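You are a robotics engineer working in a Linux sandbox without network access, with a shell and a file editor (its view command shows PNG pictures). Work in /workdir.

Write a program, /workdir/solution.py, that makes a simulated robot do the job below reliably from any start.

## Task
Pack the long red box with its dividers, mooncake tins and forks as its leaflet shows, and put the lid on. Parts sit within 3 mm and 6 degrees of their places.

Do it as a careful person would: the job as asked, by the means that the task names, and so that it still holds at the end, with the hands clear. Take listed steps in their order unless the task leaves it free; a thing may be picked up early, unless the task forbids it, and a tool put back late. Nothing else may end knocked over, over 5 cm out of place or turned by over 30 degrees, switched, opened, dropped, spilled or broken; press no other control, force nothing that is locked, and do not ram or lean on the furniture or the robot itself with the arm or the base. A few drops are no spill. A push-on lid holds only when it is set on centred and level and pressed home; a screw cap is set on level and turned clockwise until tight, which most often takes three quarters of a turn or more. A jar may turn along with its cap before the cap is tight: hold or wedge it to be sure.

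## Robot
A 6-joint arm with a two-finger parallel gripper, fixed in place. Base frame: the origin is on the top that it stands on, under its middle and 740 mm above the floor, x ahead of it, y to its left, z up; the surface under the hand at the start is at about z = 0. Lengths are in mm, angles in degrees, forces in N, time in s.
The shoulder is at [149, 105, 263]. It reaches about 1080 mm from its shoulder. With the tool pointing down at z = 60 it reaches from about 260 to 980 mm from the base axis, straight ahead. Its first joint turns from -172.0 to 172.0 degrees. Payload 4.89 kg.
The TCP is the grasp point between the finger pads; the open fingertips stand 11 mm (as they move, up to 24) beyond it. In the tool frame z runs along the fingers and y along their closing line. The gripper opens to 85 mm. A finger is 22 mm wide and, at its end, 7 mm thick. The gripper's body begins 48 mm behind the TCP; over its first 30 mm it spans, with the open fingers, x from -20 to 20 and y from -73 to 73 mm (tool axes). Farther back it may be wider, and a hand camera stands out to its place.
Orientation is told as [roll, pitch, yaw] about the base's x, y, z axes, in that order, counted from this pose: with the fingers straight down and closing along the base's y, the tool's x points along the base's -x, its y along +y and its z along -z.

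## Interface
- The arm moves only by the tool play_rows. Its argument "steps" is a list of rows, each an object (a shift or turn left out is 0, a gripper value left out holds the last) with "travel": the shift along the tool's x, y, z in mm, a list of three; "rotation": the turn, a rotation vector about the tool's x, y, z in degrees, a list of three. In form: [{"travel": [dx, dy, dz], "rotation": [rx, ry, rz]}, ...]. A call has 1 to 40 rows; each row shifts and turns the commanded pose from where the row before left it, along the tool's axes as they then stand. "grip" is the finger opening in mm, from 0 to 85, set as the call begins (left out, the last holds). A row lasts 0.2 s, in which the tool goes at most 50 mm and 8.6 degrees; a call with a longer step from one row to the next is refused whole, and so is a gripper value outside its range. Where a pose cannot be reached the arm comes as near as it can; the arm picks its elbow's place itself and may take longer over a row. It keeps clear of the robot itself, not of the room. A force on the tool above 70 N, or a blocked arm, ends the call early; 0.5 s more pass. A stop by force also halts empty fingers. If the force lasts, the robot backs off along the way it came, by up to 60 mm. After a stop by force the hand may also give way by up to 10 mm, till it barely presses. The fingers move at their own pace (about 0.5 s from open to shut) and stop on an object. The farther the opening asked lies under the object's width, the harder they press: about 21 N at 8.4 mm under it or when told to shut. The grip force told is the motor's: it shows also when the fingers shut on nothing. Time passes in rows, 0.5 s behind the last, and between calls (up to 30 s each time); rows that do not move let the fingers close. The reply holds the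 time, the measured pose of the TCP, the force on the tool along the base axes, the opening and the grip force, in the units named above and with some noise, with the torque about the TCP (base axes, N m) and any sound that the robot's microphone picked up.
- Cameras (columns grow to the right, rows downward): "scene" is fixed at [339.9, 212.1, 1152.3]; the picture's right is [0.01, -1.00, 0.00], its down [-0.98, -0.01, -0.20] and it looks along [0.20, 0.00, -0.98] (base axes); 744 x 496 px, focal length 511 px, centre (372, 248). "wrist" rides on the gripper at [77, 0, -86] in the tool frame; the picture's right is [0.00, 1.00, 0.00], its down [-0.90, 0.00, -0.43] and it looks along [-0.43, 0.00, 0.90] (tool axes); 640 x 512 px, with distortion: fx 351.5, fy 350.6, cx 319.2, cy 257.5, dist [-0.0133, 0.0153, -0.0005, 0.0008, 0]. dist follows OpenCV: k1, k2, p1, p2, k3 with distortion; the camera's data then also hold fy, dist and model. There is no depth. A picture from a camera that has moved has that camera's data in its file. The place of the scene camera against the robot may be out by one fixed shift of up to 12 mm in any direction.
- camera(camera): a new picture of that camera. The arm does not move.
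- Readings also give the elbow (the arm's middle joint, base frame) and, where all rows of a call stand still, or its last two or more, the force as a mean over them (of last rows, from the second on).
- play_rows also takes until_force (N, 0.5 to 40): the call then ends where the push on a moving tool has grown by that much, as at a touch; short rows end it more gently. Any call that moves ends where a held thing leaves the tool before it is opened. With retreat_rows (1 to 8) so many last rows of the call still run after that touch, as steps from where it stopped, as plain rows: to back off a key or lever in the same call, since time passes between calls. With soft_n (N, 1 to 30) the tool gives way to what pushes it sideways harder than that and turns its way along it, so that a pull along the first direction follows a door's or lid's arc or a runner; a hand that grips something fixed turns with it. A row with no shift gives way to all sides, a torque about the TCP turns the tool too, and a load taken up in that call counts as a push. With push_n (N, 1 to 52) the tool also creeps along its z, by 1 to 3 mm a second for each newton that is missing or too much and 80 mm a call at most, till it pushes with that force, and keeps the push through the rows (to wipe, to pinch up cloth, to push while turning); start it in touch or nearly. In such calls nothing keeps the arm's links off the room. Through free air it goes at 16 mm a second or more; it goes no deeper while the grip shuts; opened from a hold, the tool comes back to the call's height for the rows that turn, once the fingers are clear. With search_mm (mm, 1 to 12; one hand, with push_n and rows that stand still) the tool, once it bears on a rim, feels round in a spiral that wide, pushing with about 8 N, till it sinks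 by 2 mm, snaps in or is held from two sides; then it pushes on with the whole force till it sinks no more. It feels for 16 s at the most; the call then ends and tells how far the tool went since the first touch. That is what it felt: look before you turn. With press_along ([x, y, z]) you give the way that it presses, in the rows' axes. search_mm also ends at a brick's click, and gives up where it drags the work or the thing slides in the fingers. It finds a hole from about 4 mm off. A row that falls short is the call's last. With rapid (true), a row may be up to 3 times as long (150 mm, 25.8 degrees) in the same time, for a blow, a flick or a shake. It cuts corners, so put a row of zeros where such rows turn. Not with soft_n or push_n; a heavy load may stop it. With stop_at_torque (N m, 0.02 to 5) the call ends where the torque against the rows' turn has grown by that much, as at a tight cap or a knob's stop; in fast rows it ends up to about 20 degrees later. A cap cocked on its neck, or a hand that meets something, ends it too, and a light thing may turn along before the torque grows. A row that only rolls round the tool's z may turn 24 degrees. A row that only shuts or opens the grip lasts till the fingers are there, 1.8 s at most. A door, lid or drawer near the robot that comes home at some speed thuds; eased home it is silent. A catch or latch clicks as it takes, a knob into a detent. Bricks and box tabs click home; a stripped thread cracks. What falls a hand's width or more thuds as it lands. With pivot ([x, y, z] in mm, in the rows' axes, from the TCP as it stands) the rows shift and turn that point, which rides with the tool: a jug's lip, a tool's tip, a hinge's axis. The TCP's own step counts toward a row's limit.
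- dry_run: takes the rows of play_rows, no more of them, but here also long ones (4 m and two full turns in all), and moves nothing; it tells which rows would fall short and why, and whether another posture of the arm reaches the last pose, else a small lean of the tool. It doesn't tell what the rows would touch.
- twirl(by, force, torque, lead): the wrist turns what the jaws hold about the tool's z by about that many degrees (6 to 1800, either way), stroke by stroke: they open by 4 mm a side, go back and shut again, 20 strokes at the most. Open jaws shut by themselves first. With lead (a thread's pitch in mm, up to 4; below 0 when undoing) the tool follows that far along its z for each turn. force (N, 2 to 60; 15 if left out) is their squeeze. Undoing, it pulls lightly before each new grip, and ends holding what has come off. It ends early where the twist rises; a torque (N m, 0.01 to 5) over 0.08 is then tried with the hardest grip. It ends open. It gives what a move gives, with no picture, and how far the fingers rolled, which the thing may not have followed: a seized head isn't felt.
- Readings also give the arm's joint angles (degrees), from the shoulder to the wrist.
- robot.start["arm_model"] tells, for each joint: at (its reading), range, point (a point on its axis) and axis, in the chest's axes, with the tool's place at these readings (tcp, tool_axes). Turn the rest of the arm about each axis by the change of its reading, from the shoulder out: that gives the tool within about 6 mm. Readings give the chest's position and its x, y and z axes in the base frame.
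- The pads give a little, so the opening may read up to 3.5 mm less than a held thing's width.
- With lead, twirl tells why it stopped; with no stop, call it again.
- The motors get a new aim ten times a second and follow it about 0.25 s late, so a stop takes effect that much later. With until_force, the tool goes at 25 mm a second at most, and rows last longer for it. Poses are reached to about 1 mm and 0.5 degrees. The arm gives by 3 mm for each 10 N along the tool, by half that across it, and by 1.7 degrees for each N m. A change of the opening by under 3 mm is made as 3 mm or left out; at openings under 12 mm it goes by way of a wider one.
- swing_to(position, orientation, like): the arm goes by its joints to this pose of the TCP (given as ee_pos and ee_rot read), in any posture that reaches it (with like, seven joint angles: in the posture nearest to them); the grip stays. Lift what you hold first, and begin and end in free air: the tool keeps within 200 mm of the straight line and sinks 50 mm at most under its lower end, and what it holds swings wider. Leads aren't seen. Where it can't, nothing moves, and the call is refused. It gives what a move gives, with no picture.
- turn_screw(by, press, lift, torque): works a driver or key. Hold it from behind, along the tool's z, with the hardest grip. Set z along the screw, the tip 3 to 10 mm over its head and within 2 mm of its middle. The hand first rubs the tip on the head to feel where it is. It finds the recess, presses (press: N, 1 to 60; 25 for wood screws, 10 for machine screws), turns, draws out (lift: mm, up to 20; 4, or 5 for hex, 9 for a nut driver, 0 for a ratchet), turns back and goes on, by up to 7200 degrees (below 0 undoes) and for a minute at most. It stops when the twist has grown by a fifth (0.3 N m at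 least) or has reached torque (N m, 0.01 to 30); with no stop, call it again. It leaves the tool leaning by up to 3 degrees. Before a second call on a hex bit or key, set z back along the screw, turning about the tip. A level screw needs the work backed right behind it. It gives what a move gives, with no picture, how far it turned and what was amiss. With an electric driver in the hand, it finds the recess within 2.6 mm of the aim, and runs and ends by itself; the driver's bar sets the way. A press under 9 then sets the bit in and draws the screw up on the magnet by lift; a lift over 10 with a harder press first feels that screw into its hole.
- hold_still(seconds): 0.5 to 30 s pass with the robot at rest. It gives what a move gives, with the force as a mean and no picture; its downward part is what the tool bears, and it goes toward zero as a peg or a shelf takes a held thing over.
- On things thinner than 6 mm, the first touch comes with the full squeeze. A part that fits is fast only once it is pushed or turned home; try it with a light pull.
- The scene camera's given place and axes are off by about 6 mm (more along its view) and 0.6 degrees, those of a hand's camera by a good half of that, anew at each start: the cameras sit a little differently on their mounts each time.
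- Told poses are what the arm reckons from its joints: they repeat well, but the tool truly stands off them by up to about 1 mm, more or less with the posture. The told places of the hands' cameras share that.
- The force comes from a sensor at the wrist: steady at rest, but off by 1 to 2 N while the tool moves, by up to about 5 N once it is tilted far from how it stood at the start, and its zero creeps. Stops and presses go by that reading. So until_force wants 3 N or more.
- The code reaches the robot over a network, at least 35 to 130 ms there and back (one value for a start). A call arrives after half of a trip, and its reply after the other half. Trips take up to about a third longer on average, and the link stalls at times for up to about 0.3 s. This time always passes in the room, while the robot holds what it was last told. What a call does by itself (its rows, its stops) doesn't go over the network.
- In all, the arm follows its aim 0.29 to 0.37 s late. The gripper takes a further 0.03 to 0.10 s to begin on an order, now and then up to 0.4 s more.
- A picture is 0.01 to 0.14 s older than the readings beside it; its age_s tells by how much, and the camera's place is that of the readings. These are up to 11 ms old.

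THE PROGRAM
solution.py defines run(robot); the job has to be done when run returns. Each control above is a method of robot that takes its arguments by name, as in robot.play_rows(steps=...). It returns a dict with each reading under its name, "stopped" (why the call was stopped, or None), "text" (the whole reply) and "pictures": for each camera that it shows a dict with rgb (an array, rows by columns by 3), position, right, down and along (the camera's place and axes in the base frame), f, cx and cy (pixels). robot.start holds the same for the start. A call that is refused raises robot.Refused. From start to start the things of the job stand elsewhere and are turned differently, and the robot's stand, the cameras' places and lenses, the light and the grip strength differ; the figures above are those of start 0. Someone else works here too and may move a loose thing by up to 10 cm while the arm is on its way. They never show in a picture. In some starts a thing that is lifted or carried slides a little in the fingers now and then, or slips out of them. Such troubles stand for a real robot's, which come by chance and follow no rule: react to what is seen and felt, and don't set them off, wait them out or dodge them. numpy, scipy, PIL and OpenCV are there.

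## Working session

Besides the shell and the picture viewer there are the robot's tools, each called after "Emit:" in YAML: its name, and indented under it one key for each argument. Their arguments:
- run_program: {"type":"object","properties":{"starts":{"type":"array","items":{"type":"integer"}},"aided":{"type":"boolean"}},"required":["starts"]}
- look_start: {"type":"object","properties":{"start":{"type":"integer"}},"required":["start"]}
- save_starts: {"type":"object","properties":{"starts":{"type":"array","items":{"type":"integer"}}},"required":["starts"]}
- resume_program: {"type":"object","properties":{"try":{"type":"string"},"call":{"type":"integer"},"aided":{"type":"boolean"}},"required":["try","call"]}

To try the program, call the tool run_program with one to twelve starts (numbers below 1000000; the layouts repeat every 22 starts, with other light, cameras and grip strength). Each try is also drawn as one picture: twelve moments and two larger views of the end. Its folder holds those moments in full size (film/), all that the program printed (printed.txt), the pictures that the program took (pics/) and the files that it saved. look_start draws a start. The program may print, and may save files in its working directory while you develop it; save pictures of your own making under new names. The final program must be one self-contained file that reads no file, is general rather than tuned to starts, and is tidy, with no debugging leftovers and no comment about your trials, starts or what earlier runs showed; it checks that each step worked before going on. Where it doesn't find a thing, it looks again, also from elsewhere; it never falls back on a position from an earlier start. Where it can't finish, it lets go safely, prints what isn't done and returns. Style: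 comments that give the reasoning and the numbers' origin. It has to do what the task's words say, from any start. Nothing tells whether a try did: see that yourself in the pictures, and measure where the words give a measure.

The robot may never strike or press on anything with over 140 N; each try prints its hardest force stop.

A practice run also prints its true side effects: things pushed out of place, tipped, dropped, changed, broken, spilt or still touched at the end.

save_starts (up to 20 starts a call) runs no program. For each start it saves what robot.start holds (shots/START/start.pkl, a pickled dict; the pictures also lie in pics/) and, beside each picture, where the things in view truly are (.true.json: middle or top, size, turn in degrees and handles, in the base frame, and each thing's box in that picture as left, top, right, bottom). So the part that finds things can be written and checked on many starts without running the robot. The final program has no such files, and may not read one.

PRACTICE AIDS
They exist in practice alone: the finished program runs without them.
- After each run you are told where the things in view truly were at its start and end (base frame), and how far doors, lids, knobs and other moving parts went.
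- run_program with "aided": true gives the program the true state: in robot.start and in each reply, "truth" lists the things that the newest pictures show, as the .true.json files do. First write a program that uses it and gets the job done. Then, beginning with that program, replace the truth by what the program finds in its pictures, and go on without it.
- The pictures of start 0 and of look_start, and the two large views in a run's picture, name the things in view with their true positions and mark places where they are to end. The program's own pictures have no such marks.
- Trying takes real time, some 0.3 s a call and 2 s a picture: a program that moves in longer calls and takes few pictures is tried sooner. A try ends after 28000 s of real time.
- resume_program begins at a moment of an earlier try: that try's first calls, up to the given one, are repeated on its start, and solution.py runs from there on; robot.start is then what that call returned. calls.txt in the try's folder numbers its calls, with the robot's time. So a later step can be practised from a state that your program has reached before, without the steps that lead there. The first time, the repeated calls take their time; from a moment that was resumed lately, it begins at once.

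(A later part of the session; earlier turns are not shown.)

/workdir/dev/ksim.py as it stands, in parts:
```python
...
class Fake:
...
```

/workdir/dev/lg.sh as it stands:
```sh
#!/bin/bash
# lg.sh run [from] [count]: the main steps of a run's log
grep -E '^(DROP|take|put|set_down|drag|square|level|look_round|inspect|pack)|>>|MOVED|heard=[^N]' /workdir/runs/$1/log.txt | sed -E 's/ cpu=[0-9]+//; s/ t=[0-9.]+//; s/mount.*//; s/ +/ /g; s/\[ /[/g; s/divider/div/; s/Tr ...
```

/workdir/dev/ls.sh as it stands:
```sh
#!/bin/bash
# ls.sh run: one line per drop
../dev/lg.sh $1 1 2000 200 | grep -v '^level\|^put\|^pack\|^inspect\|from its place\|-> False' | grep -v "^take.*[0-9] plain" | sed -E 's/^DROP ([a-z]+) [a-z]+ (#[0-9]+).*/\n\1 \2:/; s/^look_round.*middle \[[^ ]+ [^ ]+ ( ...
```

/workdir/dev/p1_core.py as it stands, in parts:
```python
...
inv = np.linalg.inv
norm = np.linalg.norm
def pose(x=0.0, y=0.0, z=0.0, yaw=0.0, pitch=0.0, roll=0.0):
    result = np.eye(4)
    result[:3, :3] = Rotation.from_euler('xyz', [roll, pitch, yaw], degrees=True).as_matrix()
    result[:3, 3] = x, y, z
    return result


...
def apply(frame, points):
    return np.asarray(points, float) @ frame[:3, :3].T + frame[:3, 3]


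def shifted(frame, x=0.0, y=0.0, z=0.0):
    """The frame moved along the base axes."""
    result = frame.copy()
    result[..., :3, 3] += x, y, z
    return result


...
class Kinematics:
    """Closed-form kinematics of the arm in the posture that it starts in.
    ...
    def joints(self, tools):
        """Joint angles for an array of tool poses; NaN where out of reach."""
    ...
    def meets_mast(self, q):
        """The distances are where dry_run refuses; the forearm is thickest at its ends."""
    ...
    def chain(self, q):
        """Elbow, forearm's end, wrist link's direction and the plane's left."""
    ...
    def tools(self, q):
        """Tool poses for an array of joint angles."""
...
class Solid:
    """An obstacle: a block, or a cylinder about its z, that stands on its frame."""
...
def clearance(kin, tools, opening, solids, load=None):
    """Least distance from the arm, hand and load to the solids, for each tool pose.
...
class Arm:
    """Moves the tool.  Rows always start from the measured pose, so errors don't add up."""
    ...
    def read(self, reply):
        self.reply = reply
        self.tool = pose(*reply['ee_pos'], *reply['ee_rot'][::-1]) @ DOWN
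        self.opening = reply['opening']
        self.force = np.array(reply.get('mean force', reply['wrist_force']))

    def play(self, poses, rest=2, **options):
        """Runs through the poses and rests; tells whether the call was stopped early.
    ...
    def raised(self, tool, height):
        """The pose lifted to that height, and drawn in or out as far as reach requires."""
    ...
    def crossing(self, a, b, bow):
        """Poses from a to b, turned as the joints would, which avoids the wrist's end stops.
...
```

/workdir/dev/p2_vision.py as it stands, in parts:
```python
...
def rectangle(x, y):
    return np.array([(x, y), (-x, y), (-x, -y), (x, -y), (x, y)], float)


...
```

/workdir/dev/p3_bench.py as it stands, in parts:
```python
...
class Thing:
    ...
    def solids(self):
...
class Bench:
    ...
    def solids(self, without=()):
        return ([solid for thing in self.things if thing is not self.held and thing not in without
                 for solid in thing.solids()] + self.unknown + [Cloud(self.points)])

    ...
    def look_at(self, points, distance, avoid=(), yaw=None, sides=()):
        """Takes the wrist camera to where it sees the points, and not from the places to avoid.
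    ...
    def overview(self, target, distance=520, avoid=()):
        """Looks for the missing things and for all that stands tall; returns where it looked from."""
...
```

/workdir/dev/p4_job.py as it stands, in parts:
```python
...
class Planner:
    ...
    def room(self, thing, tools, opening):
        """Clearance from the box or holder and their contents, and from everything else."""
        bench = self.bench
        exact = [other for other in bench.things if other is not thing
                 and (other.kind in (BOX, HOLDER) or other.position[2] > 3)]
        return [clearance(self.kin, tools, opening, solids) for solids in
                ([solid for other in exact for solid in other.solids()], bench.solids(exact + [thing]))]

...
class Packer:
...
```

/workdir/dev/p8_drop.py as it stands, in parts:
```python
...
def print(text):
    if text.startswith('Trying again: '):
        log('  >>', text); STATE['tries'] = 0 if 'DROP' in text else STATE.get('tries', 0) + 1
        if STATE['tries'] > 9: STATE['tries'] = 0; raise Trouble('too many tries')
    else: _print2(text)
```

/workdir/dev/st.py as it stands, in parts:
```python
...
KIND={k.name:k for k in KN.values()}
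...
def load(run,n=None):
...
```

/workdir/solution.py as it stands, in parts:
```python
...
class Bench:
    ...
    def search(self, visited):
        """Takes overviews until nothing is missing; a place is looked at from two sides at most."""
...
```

Emit:
run_program:
  starts: [49,50,51,52]
  aided: true

```text
start 49: the program ran to its end; ended at 2781 s after 978 calls; force stops 0; side effects: none; picture: runs/028_start49/film.png
truly, at the start (base frame, mm): long red box middle [150.0, -442.0, 17.0], turned -47.0 degrees; long gold divider middle [255.0, -659.0, 18.0], turned 3.0 degrees; short gold divider middle [182.0, -698.0, 18.0], turned 3.0 degrees; short gold divider middle [331.0, -690.0, 18.0], turned 3.0 degrees; short gold divider middle [333.0, -725.0, 18.0], turned 3.0 degrees; fork carton middle [184.0, -738.0, 28.0], turned -87.0 degrees; red mooncake tin middle [445.0, -169.0, 21.0], turned 79.0 degrees; red mooncake tin middle [368.0, -75.0, 21.0], turned 26.0 degrees; gold mooncake tin middle [243.0, -65.0, 21.0], turned 174.0 degrees; gold mooncake tin middle [359.0, -173.0, 21.0], turned -9.0 degrees; green mooncake tin middle [207.0, 80.0, 21.0], turned -180.0 degrees; green mooncake tin middle [251.0, -195.0, 21.0], turned -63.0 degrees; blue mooncake tin middle [444.0, 108.0, 21.0], turned 123.0 degrees; blue mooncake tin middle [533.0, -97.0, 21.0], turned 110.0 degrees; long red lid middle [431.0, -397.0, 32.0], turned 102.0 degrees; gift set leaflet middle [653.0, -427.0, 133.0], turned -91.0 degrees
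truly, at the end (base frame, mm): long red box middle [149.0, -445.0, 17.0], turned -48.0 degrees; long gold divider middle [138.0, -432.0, 19.0], turned -48.0 degrees; short gold divider middle [95.0, -385.0, 19.0], turned -138.0 degrees; short gold divider middle [138.0, -432.0, 19.0], turned 42.0 degrees; short gold divider middle [182.0, -480.0, 19.0], turned 43.0 degrees; fork carton middle [235.0, -539.0, 25.0], turned -47.0 degrees; red mooncake tin middle [227.0, -481.0, 27.0], turned -47.0 degrees; red mooncake tin middle [48.0, -383.0, 27.0], turned -48.0 degrees; gold mooncake tin middle [93.0, -432.0, 27.0], turned -48.0 degrees; gold mooncake tin middle [183.0, -433.0, 27.0], turned -48.0 degrees; green mooncake tin middle [136.0, -478.0, 27.0], turned -50.0 degrees; green mooncake tin middle [141.0, -387.0, 27.0], turned -48.0 degrees; blue mooncake tin middle [179.0, -526.0, 27.0], turned -47.0 degrees; blue mooncake tin middle [95.0, -333.0, 32.0], turned -136.0 degrees; long red lid middle [431.0, -397.0, 32.0], turned 102.0 degrees
FAILED too many tries
FAILED too many tries
The box is packed and its lid is on.

start 50: the program ran to its end; ended at 59 s after 35 calls; force stops 0; side effects: none; picture: runs/028_start50/film.png
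truly, at the start (base frame, mm): long red box middle [392.0, -59.0, 17.0], turned -39.0 degrees; long gold divider middle [542.0, -222.0, 18.0], turned 49.0 degrees; short gold divider middle [520.0, -302.0, 18.0], turned 49.0 degrees; short gold divider middle [618.0, -188.0, 18.0], turned 49.0 degrees; short gold divider middle [644.0, -211.0, 18.0], turned 49.0 degrees; fork carton middle [550.0, -328.0, 28.0], turned -41.0 degrees; red mooncake tin middle [266.0, 396.0, 21.0], turned -173.0 degrees; red mooncake tin middle [427.0, 265.0, 21.0], turned -66.0 degrees; gold mooncake tin middle [284.0, 140.0, 21.0], turned -131.0 degrees; gold mooncake tin middle [472.0, 484.0, 21.0], turned 129.0 degrees; green mooncake tin middle [404.0, 382.0, 21.0], turned 95.0 degrees; green mooncake tin middle [350.0, 223.0, 21.0], turned 66.0 degrees; blue mooncake tin middle [111.0, 439.0, 21.0], turned -20.0 degrees; long red lid middle [541.0, 79.0, 32.0], turned -45.0 degrees; gift set leaflet middle [764.0, 161.0, 133.0], turned -38.0 degrees
truly, at the end (base frame, mm): long red box middle [392.0, -59.0, 17.0], turned -39.0 degrees; long gold divider middle [542.0, -222.0, 18.0], turned 49.0 degrees; short gold divider middle [520.0, -302.0, 18.0], turned 49.0 degrees; short gold divider middle [618.0, -188.0, 18.0], turned 49.0 degrees; short gold divider middle [644.0, -211.0, 18.0], turned 49.0 degrees; fork carton middle [550.0, -328.0, 28.0], turned -41.0 degrees; red mooncake tin middle [266.0, 396.0, 21.0], turned -173.0 degrees; red mooncake tin middle [427.0, 265.0, 21.0], turned -66.0 degrees; gold mooncake tin middle [284.0, 140.0, 21.0], turned -131.0 degrees; gold mooncake tin middle [472.0, 484.0, 21.0], turned 129.0 degrees; green mooncake tin middle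 [404.0, 382.0, 21.0], turned 95.0 degrees; green mooncake tin middle [350.0, 223.0, 21.0], turned 66.0 degrees; blue mooncake tin middle [111.0, 439.0, 21.0], turned -20.0 degrees; blue mooncake tin middle [-33.0, 217.0, 21.0], turned -156.0 degrees; long red lid middle [541.0, 79.0, 32.0], turned -45.0 degrees
Not done: a move ended early: out of reach. Still to pack: long divider, short divider, short divider, short d

start 51: the program ran to its end; ended at 2000 s after 883 calls; force stops 0; side effects: none; picture: runs/028_start51/film.png
truly, at the start (base frame, mm): long red box middle [167.0, 483.0, 17.0], turned 48.0 degrees; long gold divider middle [307.0, 285.0, 18.0], turned -2.0 degrees; short gold divider middle [230.0, 253.0, 18.0], turned -2.0 degrees; short gold divider middle [380.0, 247.0, 18.0], turned -2.0 degrees; short gold divider middle [379.0, 212.0, 18.0], turned -2.0 degrees; fork carton middle [275.0, 143.0, 19.0], turned -93.0 degrees; red mooncake tin middle [445.0, 922.0, 21.0], turned -156.0 degrees; red mooncake tin middle [384.0, 704.0, 21.0], turned -110.0 degrees; gold mooncake tin middle [268.0, 836.0, 21.0], turned 165.0 degrees; gold mooncake tin middle [94.0, 899.0, 21.0], turned 122.0 degrees; green mooncake tin middle [282.0, 746.0, 21.0], turned -31.0 degrees; green mooncake tin middle [278.0, 960.0, 21.0], turned -85.0 degrees; blue mooncake tin middle [580.0, 722.0, 21.0], turned -95.0 degrees; blue mooncake tin middle [85.0, 695.0, 21.0], turned 17.0 degrees; long red lid middle [436.0, 502.0, 32.0], turned -92.0 degrees; divider holder middle [305.0, 243.0, 7.0], turned -92.0 degrees
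truly, at the end (base frame, mm): long red box middle [169.0, 483.0, 17.0], turned 48.0 degrees; long gold divider middle [158.0, 471.0, 19.0], turned 48.0 degrees; short gold divider middle [114.0, 424.0, 19.0], turned 138.0 degrees; short gold divider middle [158.0, 472.0, 19.0], turned -42.0 degrees; short gold divider middle [202.0, 519.0, 19.0], turned -43.0 degrees; fork carton middle [254.0, 579.0, 25.0], turned 48.0 degrees; red mooncake tin middle [118.0, 378.0, 27.0], turned 49.0 degrees; red mooncake tin middle [199.0, 566.0, 27.0], turned 48.0 degrees; gold mooncake tin middle [155.0, 517.0, 27.0], turned 47.0 degrees; gold mooncake tin middle [160.0, 426.0, 27.0], turned 46.0 degrees; green mooncake tin middle [112.0, 470.0, 27.0], turned 48.0 degrees; green mooncake tin middle [205.0, 473.0, 27.0], turned 48.0 degrees; blue mooncake tin middle [248.0, 521.0, 27.0], turned 48.0 degrees; blue mooncake tin middle [69.0, 420.0, 27.0], turned 48.0 degrees; long red lid middle [436.0, 502.0, 32.0], turned -92.0 degrees; divider holder middle [305.0, 243.0, 7.0], turned -92.0 degrees
The box is packed and its lid is on.

start 52: the program ran to its end; ended at 2364 s after 1029 calls; force stops 0; side effects: none; picture: runs/028_start52/film.png
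truly, at the start (base frame, mm): long red box middle [504.0, -178.0, 17.0], turned 16.0 degrees; long gold divider middle [261.0, -245.0, 18.0], turned -77.0 degrees; short gold divider middle [210.0, -180.0, 18.0], turned -77.0 degrees; short gold divider middle [244.0, -326.0, 18.0], turned -77.0 degrees; short gold divider middle [210.0, -334.0, 18.0], turned -77.0 degrees; fork carton middle [171.0, -189.0, 28.0], turned -167.0 degrees; red mooncake tin middle [968.0, -141.0, 21.0], turned -28.0 degrees; red mooncake tin middle [691.0, -410.0, 21.0], turned -29.0 degrees; gold mooncake tin middle [768.0, -203.0, 21.0], turned 139.0 degrees; gold mooncake tin middle [858.0, -253.0, 21.0], turned -123.0 degrees; green mooncake tin middle [838.0, -471.0, 21.0], turned -41.0 degrees; green mooncake tin middle [1000.0, -323.0, 21.0], turned -14.0 degrees; blue mooncake tin middle [992.0, -449.0, 21.0], turned -79.0 degrees; blue mooncake tin middle [759.0, -313.0, 21.0], turned -4.0 degrees; long red lid middle [484.0, -440.0, 32.0], turned 180.0 degrees; gift set leaflet middle [432.0, -650.0, 133.0], turned -174.0 degrees
truly, at the end (base frame, mm): long red box middle [504.0, -178.0, 17.0], turned 16.0 degrees; long gold divider middle [488.0, -182.0, 19.0], turned 16.0 degrees; short gold divider middle [427.0, -200.0, 19.0], turned -74.0 degrees; short gold divider middle [489.0, -182.0, 19.0], turned 100.0 degrees; short gold divider middle [551.0, -164.0, 19.0], turned 108.0 degrees; fork carton middle [628.0, -142.0, 25.0], turned 16.0 degrees; red mooncake tin middle [404.0, -241.0, 27.0], turned 16.0 degrees; red mooncake tin middle [572.0, -125.0, 27.0], turned 17.0 degrees; gold mooncake tin middle [510.0, -142.0, 27.0], turned 16.0 degrees; gold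 mooncake tin middle [466.0, -222.0, 27.0], turned 16.0 degrees; green mooncake tin middle [449.0, -160.0, 27.0], turned 17.0 degrees; green mooncake tin middle [529.0, -204.0, 27.0], turned 15.0 degrees; blue mooncake tin middle [592.0, -190.0, 27.0], turned 16.0 degrees; blue mooncake tin middle [386.0, -176.0, 27.0], turned 16.0 degrees; long red lid middle [484.0, -440.0, 32.0], turned 180.0 degrees; divider holder middle [221.0, -255.0, 7.0], turned -167.0 degrees
The box is packed and its lid is on.
```

```bash
cd /workdir/runs; tail -25 028_start50/log.txt | cut -c1-220; for r in 49 51 52; do ../dev/ls.sh 028_start$r 500; done
```

```text
  #6 camera wrist p3
  #7 camera scene p4
overview #7 t=5.4 cpu=9 [107.1 442.9   0. ] missing ['fork carton', 'blue tin']
  #9 camera wrist p5
  #11 camera wrist p6
  #13 camera wrist p7
  #14 camera scene p8
overview #14 t=22.2 cpu=15 [ 547.8 -328.5    0. ] missing ['fork carton']
  #16 camera wrist p9
  #18 camera wrist p10
  #20 camera wrist p11
overview #20 t=36.4 cpu=18 [469.7 477.    0. ] missing []
  #22 camera wrist p12
  #24 camera wrist p13
  #26 camera wrist p14
overview #26 t=46.5 cpu=19 [-28.2 222.    0. ] missing []
  #28 camera wrist p15
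  #30 camera wrist p16
  #32 camera wrist p17
overview #32 t=54.0 cpu=20 [684.  224.5 150. ] missing []
  #33 play_rows t=56.0 pos=[86.2, 298.6, 397.3] open=85.2 F=[-0.8, 0.2, 1.0] stopped=None heard=None [('out of reach, approached as far as the arm can', "row 1 (row 1: the arm would meet the robot's body; short by 11.0 m
  TROUBLE in overview: a move ended early: out of reach
recover #33 t=56.0 cpu=20 open 85.2 at [ 86.2 298.6 397.3]
  >> Not done: a move ended early: out of reach. Still to pack: long divider, short divider, short divider, short divider, gold tin, gold tin, red tin, red tin, blue tin, blue tin, green tin, green tin, fork carton, lid.
end cpu=20
CAUGHT, 
gold #237:, z26.2/89, #250 round 44, down 0, z21.5/0, SLIP, z21.4/0, Mred, 
red #373:, z30./89, z30.6/88, drag#396, z32.9/92, drag#413, z32.6/86, #430 ends 40, down 90, SLIP, z33.2/91, #453 ends 60, down 90, z24.8/90, #480 round 30, down 0, z21.5/0, square#511, square#513, square#515, 
blue #550:, z31.1/89, drag#563, z34.6/85, drag#580, z33.7/88, drag#595, there is no clear way for the arm, z34.2/87, drag#607, there is no clear way for the arm, there is no place to look from, there is no place to look from, there is no place to look from, there is no place to look from, there is no place to look from, there is no place to look from, there is no place to look from, there is no place to look from, FAILED too many tries, square#663, SLIP, z21.5/1, 
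fork #788:, z21.9/37, down 0, SLIP, z12./90, #845 edges 0, down 20, z67.3/0, down 0, z34./88, drag#926, there is no clear way for the arm, there is no place to look from, there is no place to look from, there is no place to look from, there is no place to look from, there is no place to look from, there is no place to look from, there is no place to look from, there is no place to look from, FAILED too many tries, 


gold #194:, z20.9/179, #207 round 45, down 90, z25.5/89, #230 round 29, down 0, z21.7/0, 
gold #299:, z53.4/0, #312 round 0, down 0, z21.6/0, NOSHUT, Mred, 
red #420:, z69.3/0, #433 round 0, down 0, z21.5/0, 
blue #501:, z24.3/87, #514 round 27, down 0, z21.7/0, 
blue #583:, z55.5/0, #596 round 0, down 0, z21.4/0, 
fork #717:, z35.7/90, #730 edges 4, down 20, z67.4/1, down 0, 
fork #789:, z12.3/91, #802 edges 6, down 20, z67.1/0, down 0, 


gold #193:, z55./4, #206 round 4, down 0, z22./0, 
red #300:, z33.5/89, #313 ends 40, down 90, z24.7/90, #340 round 45, down 0, z22.1/0, 
red #410:, z69.5/0, #423 round 0, down 0, z21.7/0, 
blue #491:, z32.5/91, #504 ends 50, down 90, z24.5/87, #531 round 42, down 0, z21.8/0, square#562, 
green #634:, z32.6/89, drag#647, z32.7/88, drag#664, z32.4/88, drag#681, z32.5/90, drag#698, z32.9/89, #715 ends 50, down 90, z24.3/87, #742 round 42, down 0, z22./0, square#773, square#775, square#777, 
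green #815:, z20./172, z20.4/178, drag#838, z19.6/178, #855 round 45, down 90, z24.6/87, #881 round 27, down 0, z22./0, square#912, square#914, square#916, SLIP, z32./0, square#969, square#971, square#973, 
```

```bash
cd /workdir/runs; grep -n "#33" 028_start50/log.txt | cut -c150-600; tail -4 028_start50/calls.txt | cut -c1-300; grep -n -A14 "^drag #595" 028_start49/log.txt | cut -c1-200;  grep -n -A22 "^drag #607" 028_start49/log.txt | cut -c1-200; grep -n -A12 "^drag #926" 028_start49/log.txt | cut -c1-200; cat ../dev/st.py ../dev/rep.sh
```

```text
 can', "row 1 (row 1: the arm would meet the robot's body; short by 11.0 mm and 1.0 degrees)")]

32 54.0 s camera
33 56.0 s play_rows
34 57.4 s play_rows
35 58.7 s play_rows
1196:drag #595 t=1307.4 cpu=240 blue tin at [ 108.2 -346.5   33.1] yaw -46.7 FALLEN tilt 88
1197-  TROUBLE in drag: there is no clear way for the arm
1198-  >> Trying again: there is no clear way for the arm
1199-recover #596 t=1337.1 cpu=249 open 0.0 at [  71.9 -302.9  191.4]
1200-locate #598 t=1341.6 cpu=249 blue tin at [ 108.2 -346.5   33.1] yaw -46.7 FALLEN tilt 88
1201-  #601 camera wrist p151
1202-  #603 camera wrist p152
1203-  #605 camera wrist p153
1204-  #607 camera wrist p154
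1205-    fit[confirm] box q=1.00 d=[-0.1  0.2 -0.  -0.   0.   0. ] sd=[0.1 0.  0.  0.  0.  0. ]
1206-    fit[afloat] blue tin q=0.37 d=[-27.3 -11.   40.5  10.2  17.7   6.7] sd=[0.2 0.1 0.2 0.2 0.2 0.2]
1207-    fit[afloat] blue tin q=0.09 d=[ 1.8 -0.5 -1.1 -0.1 -1.7  2.7] sd=[0.  0.  0.  0.1 0.1 0.1]
1208-    fit[afloat] blue tin q=0.38 d=[-21.7  -2.   26.   10.8  17.6   4.2] sd=[0.2 0.1 0.2 0.2 0.1 0.2]
1209-    fit[afloat] blue tin q=0.09 d=[ 1.5 -1.  -0.2 -0.5 -2.1  2.1] sd=[0.  0.  0.  0.1 0.1 0.1]
1210-    fit[afloat] blue tin q=0.23 d=[  1.5 -12.5 -11.1  -7.1  -7.    6.8] sd=[0.2 0.3 0.4 0.4 0.3 0.2]
1240:drag #607 t=1366.4 cpu=276 blue tin at [ 107.8 -346.2   33.2] yaw -46.9 FALLEN tilt 87
1241-  TROUBLE in drag: there is no clear way for the arm
1242-  >> Trying again: there is no clear way for the arm
1243-recover #608 t=1398.4 cpu=288 open 0.0 at [  69.  -305.4  191.6]
1244-locate #610 t=1402.8 cpu=288 blue tin at [ 107.8 -346.2   33.2] yaw -46.9 FALLEN tilt 87
1245-  #613 camera wrist p155
1246-  #615 camera wrist p156
1247-look_round #615 [  93.4 -330.9   34.2] -> False blue tin middle [  93.4 -330.9   34.2] tilt 87 yaw -47 cpu=326
1248-  TROUBLE in locate: there is no place to look from
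1249-  >> Trying again: there is no place to look from
1250-recover #615 t=1432.8 cpu=333 open 85.0 at [  67.7 -306.   191.6]
1251-locate #617 t=1456.8 cpu=333 blue tin at [ 107.8 -346.2   33.2] yaw -46.9 FALLEN tilt 87
1252-  #619 camera wrist p157
1253-  #621 camera wrist p158
1254-look_round #621 [  93.4 -330.9   34.2] -> False blue tin middle [  93.4 -330.9   34.2] tilt 87 yaw -47 cpu=367
1255-  TROUBLE in locate: there is no place to look from
1256-  >> Trying again: there is no place to look from
1257-recover #621 t=1482.1 cpu=373 open 85.0 at [  68.3 -305.3  191.4]
1258-locate #623 t=1504.0 cpu=373 blue tin at [ 107.8 -346.2   33.2] yaw -46.9 FALLEN tilt 87
1259-  #625 camera wrist p159
1260-  #627 camera wrist p160
1261-look_round #627 [  93.4 -330.9   34.2] -> False blue tin middle [  93.4 -330.9   34.2] tilt 87 yaw -47 cpu=406
1262-  TROUBLE in locate: there is no place to look from
1767:drag #926 t=2370.1 cpu=721 blue tin at [ 108.1 -346.7   33.4] yaw -47.0 FALLEN tilt 88
1768-  TROUBLE in drag: there is no clear way for the arm
1769-  >> Trying again: there is no clear way for the arm
1770-recover #927 t=2402.2 cpu=731 open 0.0 at [  68.6 -305.6  191.3]
1771-locate #929 t=2406.5 cpu=731 blue tin at [ 108.1 -346.7   33.4] yaw -47.0 FALLEN tilt 88
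1772-  #932 camera wrist p224
1773-  #934 camera wrist p225
1774-look_round #934 [  93.7 -331.3   34. ] -> False blue tin middle [  93.7 -331.3   34. ] tilt 88 yaw -47 cpu=766
1775-  TROUBLE in locate: there is no place to look from
1776-  >> Trying again: there is no place to look from
1777-recover #934 t=2434.7 cpu=773 open 85.3 at [  68.7 -305.5  191.8]
1778-locate #936 t=2456.6 cpu=773 blue tin at [ 108.1 -346.7   33.4] yaw -47.0 FALLEN tilt 88
1779-  #938 camera wrist p226
# load a Packer from a saved state: P=load(run,file)
import sys; sys.argv=sys.argv[:1]
exec(open('/workdir/dev/ksim.py').read().split("if __name__")[0])
KIND={k.name:k for k in KN.values()}
NOTE=[]
def load(run,n=None):
    fs=sorted(glob.glob(f'/workdir/runs/{run}/state*.pkl'),key=lambda f:int(f.split('state')[1][:-4]))
    s=pickle.load(open(fs[-1] if n is None else f'/workdir/runs/{run}/state{n}.pkl','rb'))
    st=int(run.split('_start')[1])
    start=pickle.load(open(f'/workdir/shots/{st%22}/start.pkl','rb')); P=Packer(Fake(start)); b=P.bench; b.unknown=[]
    b.things=[Thing(KIND[n],f) for n,f in s['things']]; b.points=s['points'].astype(float); [setattr(t,'has_fallen',f) for t,f in zip(b.things,s.get('fallen',[]))]; b.middle=s['middle']; b.start=s['start']
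    P.arm.tool=P.arm.robot.tool=s['tool']
    return P
#!/bin/bash
# short report of runs: troubles, moves, worst placed
for d in "$@"; do d=/workdir/runs/$(basename $d); echo "== $(basename $d) worst: $(grep -h 'from its place' $d/log.txt | sed 's/.*: \(.*\) mm and \(.*\) deg.*/\1 \2/' | awk '{if($1>a)a=$1; if($2>b)b=$2} END{print a" mm "b" deg, n="NR}')"; grep -n "TROUBLE\|MOVED\|heard=[^N]" $d/log.txt | cut -c1-120 | head -${N:-6}; done
```

```bash
cd /workdir/dev; cat ksim.py | cut -c1-220; cat > /tmp/a.py <<'EOF'
exec(open('/workdir/dev/st.py').read())
P=load('028_start49',607); b=P.bench; arm=b.arm
np.set_printoptions(precision=1,suppress=True)
print(arm.tool, arm.kin.joints(arm.tool[None]))
for op in (0,85):
  print([round(float(clearance(arm.kin,arm.tool[None],op,[s])[0]),1) for s in b.solids()][-3:], clearance(arm.kin,arm.tool[None],op,[]))
  print([round(float(clearance(arm.kin,shifted(arm.tool,z=z)[None],op,b.solids())[0])) if np.isfinite(clearance(arm.kin,shifted(arm.tool,z=z)[None],op,b.solids())[0]) else None for z in range(-90,90,10)])
EOF
python - < /tmp/a.py
```

```text
# kinematic dry run of the planner on the true layouts: ksim.py seed(0 = as is) layout...
import sys,pickle,json,glob,time,types,os
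src=''.join(open(f'/workdir/dev/{f}').read() for f in ('p1_core.py','p2_vision.py','p3_bench.py','p4_job.py')); exec(src)
np.set_printoptions(precision=0,suppress=True,linewidth=170)
KN={'long red box':BOX,'long gold divider':LONG,'short gold divider':SHORT,'fork carton':CARTON,'red mooncake tin':RED,'gold mooncake tin':GOLD,'green mooncake tin':GREEN,'blue mooncake tin':BLUE,'long red lid':LID,'divi
def layout(s):
    T=[t for f in glob.glob(f'/workdir/shots/{s}/pics/*.true.json') for t in (lambda j: j['things'] if isinstance(j,dict) and 'things' in j else j)(json.load(open(f)))]
    T=list({(t['name'],tuple(t['centre'])):t for t in T}.values())
    L=[(KN[t['name']],pose(*t['centre'][:2],t['foot_top_z'][0],t['yaw']+(90 if KN[t['name']] in(CARTON,HOLDER) else 0))) for t in T if t['name'] in KN]
    h=[f for k,f in L if k is HOLDER] or [f@pose(0,-42,-5) for k,f in L if k is LONG]
    return [(k,f) for k,f in L if k not in (HOLDER,LONG,SHORT)]+[(HOLDER,h[0])]+[(k,h[0]@sl) for k,sl in HOLDER.slots]
class Dummy:
    def __init__(s,eye): s.eye=eye
    def hide(s,*a): pass
class Fake:
    Refused=KeyError
    def __init__(s,start):
        s.start=start; s.tool=pose(*start['ee_pos'],*start['ee_rot'][::-1])@DOWN; s.open=85; s.rows=0; s.width=0; s.kin=Kinematics(start)
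    def play_rows(s,steps,grip=None,**k):
        if grip is not None: s.open=max(grip,s.width)
        for r in steps:
            rot=r.get('rotation',[0,0,0]); assert norm(r['travel'])<=50 and norm(rot)<=8.6,r
            s.tool=s.tool@twist(np.r_[r['travel'],rot]); s.rows+=1
            if np.isnan(s.kin.joints(s.tool[None])).any(): NOTE.append(f'UNREACH {s.tool[:3,3]} '+'>'.join(f.name for f in __import__('traceback').extract_stack()[-6:-2]))
        return dict(ee_pos=s.tool[:3,3].tolist(),ee_rot=Rotation.from_matrix((s.tool@inv(DOWN))[:3,:3]).as_euler('xyz',degrees=True).tolist(),opening=s.open,wrist_force=[0,0,0],stopped=None)
def look(self,past_load=True):
    if self.held is not None: self.held.frame=self.arm.tool@self.held.in_hand
    return Dummy((self.arm.tool@self.camera)[:3,3])
Bench.look=look; Bench.confirm=lambda *a:True; Bench.recognise=lambda *a:True; Bench.survey=lambda s:None
Packer.in_hand=lambda s,t:s.bench.look(); Packer.is_placed=lambda s,t,p,v:s.error(t,p)[0]<1 and s.error(t,p)[1]<1
Arm.feel=lambda s,g,st,l=0:not s.play(line(s.tool,g,10))
_take=Packer.take;_go=Packer.let_go;_set=Packer.set_down
def gn(g): return next(n for n, d in (('plain', GRIPS), ('round', {0: ROUND_TIN}), ('ends', {0: BY_ITS_ENDS}), ('edges', BY_ITS_EDGES), ('scoop', SCOOPS)) if g in d.values())
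def take(s,t,g,n):
    h=g.holds[n]; s.arm.robot.width=g.width; lean=tilt_of(t.frame@g.aims[n]@DOWN); off=norm((h@pose(z=fingertip(g.width)))[:2,3])
    if gn(g)!='plain' or lean>15 or t.kind is CARTON and off>10: NOTE.append(f'{t.kind} {gn(g)} lean {lean:.0f} off {off:.0f}')
    try: _take(s,t,g,n)
    except Trouble: NOTE.append(f'take {t.kind} {t.position}'); raise
def let_go(s,t,f): s.arm.robot.width=0; _go(s,t,f)
def set_down(s,t,g): NOTE.append(f'regrip {t.kind} z{g[2,3]:.0f} tilt {tilt_of(g):.0f}'); _set(s,t,g)
Packer.take=take;Packer.let_go=let_go;Packer.set_down=set_down
def build(s,seed):
    start=pickle.load(open(f'/workdir/shots/{s}/start.pkl','rb')); P=Packer(Fake(start)); b=P.bench; b.unknown=[]
    G=np.eye(4)
    if seed:
        rng=np.random.default_rng(seed*100+s); G=pose(*rng.uniform(-40,40,2),0)@pose(*b.middle[:2],0,rng.uniform(-8,8))@pose(*-b.middle[:2])
    b.things=[Thing(k,G@f) for k,f in layout(s)]
    st=[f for f in sorted(glob.glob(f'/workdir/runs/*/state*.pkl'),key=os.path.getmtime) if int(f.split('_start')[1].split('/')[0])%22==s]
    if st: b.points=apply(G,pickle.load(open(st[-1],'rb'))['points']); b.drop_points()
    return P
if __name__=='__main__':
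  seed=int(sys.argv[1]); out=print
  for s in map(int,sys.argv[2:]) if len(sys.argv)>2 else range(22):
    NOTE=[]; print=lambda *a:NOTE.append(' '.join(map(str,a))); t=time.time(); P=build(s,seed)
    try: P.run(); r='ok'
    except Trouble as e: r=f'FAIL {e}'
    out(s,r,f'{time.time()-t:.0f}s pts {len(P.bench.points)} rows {P.arm.robot.rows}',list(dict.fromkeys(NOTE))[:7],flush=True)
[[  -0.7    0.7    0.2   68.9]
 [   0.7    0.7   -0.2 -305.5]
 [  -0.3   -0.    -1.   191.7]
 [   0.     0.     0.     1. ]] [[-128.2  -28.2  151.6  125.4   75.1  -83.1]]
[28.8, 28.8, 28.8] [28.8]
[None, None, None, None, None, 29, 29, 29, 29, 29, 29, 29, 29, 29, 29, 29, 29, 29]
[28.8, 28.8, 28.8] [28.8]
[None, None, None, None, None, 29, 29, 29, 29, 29, 29, 29, 29, 29, 29, 29, 29, 29]
```

```bash
cd /workdir/dev; cat > /tmp/a.py <<'EOF'
exec(open('/workdir/dev/st.py').read())
P=load('028_start49',607); b=P.bench; arm=b.arm
np.set_printoptions(precision=1,suppress=True)
b.unknown=[Solid(pose(93.4,-330.9),(300,300,90),True)]
goal=[]
_route=arm.route
def route(g,s,l=None):
    r=_route(g,s,l); print('route',g[:3,3],arm.kin.joints(g[None])[0],r is not None); goal.append(g); return r
arm.route=route
points = apply(pose(93.4,-330.9, 20), np.pad(rectangle(50, 50)[:4], ((0, 0), (0, 1))))
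for tilt,bearing in ((40,180),(40,270)):
  try: b.look_at(points,330-2*tilt+20,sides=[pose(yaw=bearing,pitch=tilt)[:3,2]])
  except Trouble as e: print(e)
g=goal[-1]; room=lambda p: clearance(arm.kin,p,85,b.solids())
print(arm.tool[:3,3])
for h in (200,260,320,400):
    a,c=arm.raised(arm.tool,h),arm.raised(g,h)
    if a is None or c is None: print(h,'none',a is None,c is None); continue
    for bow in (0,1):
        ac=arm.crossing(a,c,bow); print(h,bow,room(ac).round())
EOF
python - < /tmp/a.py 2>&1 | cut -c1-200
```

```text
route [  67.2 -305.4  190.9] [-128.6  -28.   151.6  125.3   75.1  -83.4] True
route [  67.2 -305.4  190.9] [-128.6  -28.   151.6  125.3   75.1  -83.4] True
route [  93.9 -367.4  190.9] [-103.6    0.3  127.2  112.8   93.5  166.9] False
route [  93.9 -410.4  175.6] [-100.9   15.9  111.4   97.7   95.4  170.5] False
route [ 103.3 -366.1  190.9] [-100.2    0.3  127.4  114.1   96.3  155.6] False
route [ 114.4 -407.6  175.6] [-95.3  15.8 111.8  99.2 100.  162.2] False
route [ 112.1 -362.3  190.9] [-97.1  -0.3 128.6 116.2  99.  143.9] False
route [  92.9 -460.6  137.1] [-99.2  33.7  93.7  82.8  96.5  -6.6] False
there is no place to look from
[  67.2 -305.4  190.9]
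200 0 [-inf -inf -inf -inf -inf  59.  59.  59.  59.  59.  59.]
200 1 [-inf -inf -inf -inf -inf -inf  59.  59.  59.  59.  59.]
260 0 [-inf -inf -inf -inf -inf -inf  59.  59.  59.  59.  59.]
260 1 [-inf -inf -inf -inf -inf -inf  59.  59.  59.  59.  59.]
320 0 [-inf -inf -inf -inf -inf -inf  59.  59.  59.  59.  59.]
320 1 [-inf -inf -inf -inf -inf -inf  59.  59.  59.  59.  59.]
400 0 [-inf -inf -inf -inf -inf -inf  59.  59.  59.  59.  59.]
400 1 [-inf -inf -inf -inf -inf -inf  59.  59.  59.  59.  59.]
```

```bash
cd /workdir/dev; cat >> /tmp/a.py <<'EOF'
a,c=arm.raised(arm.tool,200),arm.raised(g,200)
e=arm.kin.joints(np.array([a,c])); q=e[0]+np.linspace(0,1,11)[:,None]*(e[1]-e[0]); print(arm.kin.origin,arm.kin.meets_mast(q)); print(q[:4]); 
el,end,_,left=arm.kin.chain(q); print(np.c_[el,end][:7])
EOF
python - < /tmp/a.py 2>&1 | cut -c1-200 | tail -13; cd ..; python - <<'EOF'
import pickle,numpy as np
V=pickle.load(open('runs/028_start50/views.pkl','rb'))
np.set_printoptions(precision=2,suppress=True)
print(V[-1]['tool'])
EOF
grep -h "" runs/028_start50/printed.txt | tail -3
```

```text
400 1 [-inf -inf -inf -inf -inf -inf  59.  59.  59.  59.  59.]
[ 60.    0.  263.2] [False  True  True  True  True  True False False False False False]
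[[-128.6  -29.3  150.5  122.9   75.1  -83.4]
 [-125.7  -23.5  144.5  118.1   77.2  -75.7]
 [-122.7  -17.7  138.5  113.3   79.4  -68. ]
 [-119.8  -11.8  132.5  108.5   81.5  -60.3]]
[[ 189.9  162.7  633.8  -19.4  -99.4  430.8]
 [ 158.8  137.7  653.   -37.1 -135.3  451. ]
 [ 129.7  108.5  668.2  -52.2 -174.6  467.2]
 [ 103.3   75.6  679.2  -64.2 -216.9  479.1]
 [  80.    39.6  685.9  -72.5 -261.6  486.8]
 [  60.5    1.   688.3  -76.7 -308.1  490. ]
 [  44.9  -39.3  686.2  -76.4 -355.6  488.9]]
[[ -0.61  -0.71  -0.35  55.  ]
 [ -0.61   0.71  -0.36 303.7 ]
 [  0.5   -0.    -0.86 390.3 ]
 [  0.     0.     0.     1.  ]]
Not done: a move ended early: out of reach. Still to pack: long divider, short divider, short divider, short d
```

```bash
cd /workdir/dev; cat > /tmp/a.py <<'EOF'
exec(open('/workdir/dev/st.py').read())
np.set_printoptions(precision=1,suppress=True)
V=pickle.load(open('/workdir/runs/028_start50/views.pkl','rb'))
start=pickle.load(open(f'/workdir/shots/6/start.pkl','rb')); kin=Kinematics(start)
T=[v['tool'] for v in V[-3:]]
t=T[-1].copy(); t[:3,3]=86.2,298.6,397.3
for t in T+[t]:
    q=kin.joints(t[None]); el,end,_,left=kin.chain(q)
    share=np.linspace(0,1,11); fa=el[:,None,:2]+share[:,None]*(end-el)[:,None,:2]
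    print(t[:3,3],q[0],el[0],end[0],norm(fa-kin.MAST,axis=2).min(),[norm((el+s*left)[:,:2]-kin.MAST,axis=1)[0].round() for s in (0,60,90,138)],clearance(kin,t[None],85,[]), kin.offset)
EOF
python - < /tmp/a.py; grep -l "robot's body\|meet" /workdir/runs/*/log.txt | head; ls /workdir/runs | head -12
```

```text
[ 86.8 335.  387.2] [ 57.2  -8.4 103.9  65.8  84.1  10.6] [ 26.4 -52.  683.5] [237.9 275.9 645.9] 161.5293344473656 [np.float64(162.0), np.float64(161.0), np.float64(170.0), np.float64(192.0)] [218.9] 134.00946999999996
[ 54.9 366.3 387.1] [ 63.   -5.  101.1  67.1  81.3  15.7] [ 43.1 -33.1 686.4] [220.1 314.2 644.9] 186.77200958007342 [np.float64(187.0), np.float64(179.0), np.float64(183.0), np.float64(199.0)] [237.] 134.00946999999996
[ 55.  303.7 390.3] [ 58.7 -14.  107.9  64.4  83.4  11.9] [  6.6 -87.8 675.4] [209.8 246.4 648.8] 122.41899525239471 [np.float64(122.0), np.float64(119.0), np.float64(129.0), np.float64(155.0)] [185.5] 134.00946999999996
[ 86.2 298.6 397.3] [ 54.3 -13.6 106.5  63.   85.5   8.1] [  1.5 -81.3 676. ] [230.  236.7 656.4] 123.22320748809751 [np.float64(123.0), np.float64(128.0), np.float64(141.0), np.float64(170.0)] [186.6] 134.00946999999996
/workdir/runs/015_start5/log.txt
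/workdir/runs/028_start50/log.txt
003_start5
004_start0
005_start0
006_start1
007_start10
007_start12
007_start14
007_start15
007_start16
007_start2
007_start20
007_start21
```

```bash
cd /workdir/dev; cat p1_core.py > ../solution.py; cat >> ../solution.py <<'EOF'

import re
def run(robot):
    arm = Arm(robot); kin = arm.kin
    def rows(poses):
        out, last = [], arm.tool
        for t in poses:
            s = inv(last) @ t; last = t
            out.append({'travel': s[:3, 3].tolist(), 'rotation': Rotation.from_matrix(s[:3, :3]).as_rotvec(degrees=True).tolist()})
        return out
    for q1 in (0, 15, 30, 40, 50, 60, 70, 80, 95, 110):
        q0 = np.array([q1, 0, 100, 100, 90, 0.])
        goal = kin.tools(q0[None])[0]
        arm.play(arm.crossing(arm.tool, goal, 1))
        q = np.array([q0 + [0, -k, k * .5, -k * .5, 0, 0] for k in range(1, 40)])
        r = robot.dry_run(steps=rows(kin.tools(q)))
        m = re.search(r'row (\d+)', r['text'])
        if not m: print(q1, 'free'); continue
        k = int(m[1]) - 1
        el, end, _, left = kin.chain(q[k:k + 1])
        print(q1, k, el[0].round(), [int(norm((el + s * left)[0, :2] - kin.MAST)) for s in (-40, 0, 60, 134, 190)], re.findall(r'meet[^;]*', r['text'])[:1])
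EOF
```

```text
(no output)
```

Emit:
run_program:
  starts: [6]
  aided: true

```text
start 6: the program ran to its end; ended at 18 s after 20 calls; force stops 0; side effects: none; picture: runs/029_start6/film.png
truly, at the start (base frame, mm): long red box middle [392.0, -59.0, 17.0], turned -39.0 degrees; long gold divider middle [542.0, -222.0, 18.0], turned 49.0 degrees; short gold divider middle [520.0, -302.0, 18.0], turned 49.0 degrees; short gold divider middle [618.0, -188.0, 18.0], turned 49.0 degrees; short gold divider middle [644.0, -211.0, 18.0], turned 49.0 degrees; fork carton middle [550.0, -328.0, 28.0], turned -41.0 degrees; red mooncake tin middle [266.0, 396.0, 21.0], turned -173.0 degrees; red mooncake tin middle [427.0, 265.0, 21.0], turned -66.0 degrees; gold mooncake tin middle [284.0, 140.0, 21.0], turned -131.0 degrees; gold mooncake tin middle [472.0, 484.0, 21.0], turned 129.0 degrees; green mooncake tin middle [404.0, 382.0, 21.0], turned 95.0 degrees; green mooncake tin middle [350.0, 223.0, 21.0], turned 66.0 degrees; blue mooncake tin middle [111.0, 439.0, 21.0], turned -20.0 degrees; blue mooncake tin middle [-33.0, 217.0, 21.0], turned -156.0 degrees; long red lid middle [541.0, 79.0, 32.0], turned -45.0 degrees
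truly, at the end (base frame, mm): long red box middle [392.0, -59.0, 17.0], turned -39.0 degrees; long gold divider middle [542.0, -222.0, 18.0], turned 49.0 degrees; short gold divider middle [520.0, -302.0, 18.0], turned 49.0 degrees; short gold divider middle [618.0, -188.0, 18.0], turned 49.0 degrees; short gold divider middle [644.0, -211.0, 18.0], turned 49.0 degrees; fork carton middle [550.0, -328.0, 28.0], turned -41.0 degrees; red mooncake tin middle [266.0, 396.0, 21.0], turned -173.0 degrees; red mooncake tin middle [427.0, 265.0, 21.0], turned -66.0 degrees; gold mooncake tin middle [284.0, 140.0, 21.0], turned -131.0 degrees; gold mooncake tin middle [472.0, 484.0, 21.0], turned 129.0 degrees; green mooncake tin middle [404.0, 382.0, 21.0], turned 95.0 degrees; green mooncake tin middle [350.0, 223.0, 21.0], turned 66.0 degrees; blue mooncake tin middle [111.0, 439.0, 21.0], turned -20.0 degrees; blue mooncake tin middle [-33.0, 217.0, 21.0], turned -156.0 degrees; long red lid middle [541.0, 79.0, 32.0], turned -45.0 degrees
0 free
15 free
30 31 [-135. -113.  623.] [37, 75, 134, 208, 264] ["meet the robot's body"]
40 19 [-51. -93. 662.] [74, 82, 121, 185, 238] ["meet the robot's body"]
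50 16 [-20. -95. 669.] [107, 98, 114, 164, 211] ["meet the robot's body"]
60 16 [  -2. -108.  669.] [124, 103, 96, 132, 176] ["meet the robot's body"]
70 16 [  17. -117.  669.] [145, 115, 86, 100, 139] ["meet the robot's body"]
80 13 [  42. -101.  675.] [177, 144, 103, 91, 117] ["meet the robot's body"]
95 8 [ 66. -66. 683.] [218, 182, 133, 92, 94] ["meet the robot's body"]
110 2 [ 68. -21. 687.] [249, 212, 159, 105, 87] ["meet the robot's body"]
```

```bash
cd /workdir/dev; cat > /tmp/a.py <<'EOF'
exec(open('/workdir/dev/st.py').read())
np.set_printoptions(precision=1,suppress=True)
V=pickle.load(open('/workdir/runs/028_start50/views.pkl','rb'))
start=pickle.load(open(f'/workdir/shots/6/start.pkl','rb')); P=Packer(Fake(start)); b=P.bench; kin=b.arm.kin
b.things=[Thing(KIND[n],f) for n,f in V[-1]['things']]; b.arm.tool=b.arm.robot.tool=V[-1]['tool']
def play(way,**k):
    for t in way[:4]:
        q=kin.joints(t[None]); el,end,_,left=kin.chain(q)
        print(t[:3,3],q[0],el[0],[int(norm((el+s*left)[0,:2]-kin.MAST)) for s in (0,30,60,90,138)])
    raise SystemExit
b.arm.play=play
b.overview(np.array([684,224.5,150]),480)
EOF
python - < /tmp/a.py; python - <<'EOF'
import json,glob
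for f in sorted(glob.glob('/workdir/runs/028_start50/pics/*.json'))[-1:]: print(f, open(f).read()[:600])
EOF
ls /workdir/runs/028_start50/film | tail -3
```

```text
[ 95.7 297.2 399.7] [ 52.2 -16.3 107.8  65.5  85.3   9.5] [-13. -94. 671.] [103, 105, 114, 130, 163]
[136.5 290.7 409.1] [ 45.9 -17.8 107.4  67.1  86.9   7.2] [-30.5 -93.3 667.6] [93, 102, 117, 138, 177]
[177.2 284.1 418.5] [ 40.  -18.7 106.6  69.1  88.    5.1] [-44.2 -87.3 665.7] [91, 106, 127, 151, 193]
[218.  277.6 427.9] [ 34.5 -18.9 105.6  71.6  88.8   3.5] [-53.2 -77.7 665.2] [96, 116, 140, 166, 210]
/workdir/runs/028_start50/pics/037_wrist.json {"position": [39.1, 287.5, 503.4], "right": [-0.7075, 0.7067, -0.0009], "down": [0.7043, 0.7051, -0.0824], "along": [-0.0576, -0.0589, -0.9966], "f": 351.5, "cx": 319.2, "cy": 257.5, "fy": 350.6, "dist": [-0.0133, 0.0153, -0.0005, 0.0008, 0], "model": "radial", "age_s": 0.021}
09_51s.png
10_56s.png
11_59s.png
```

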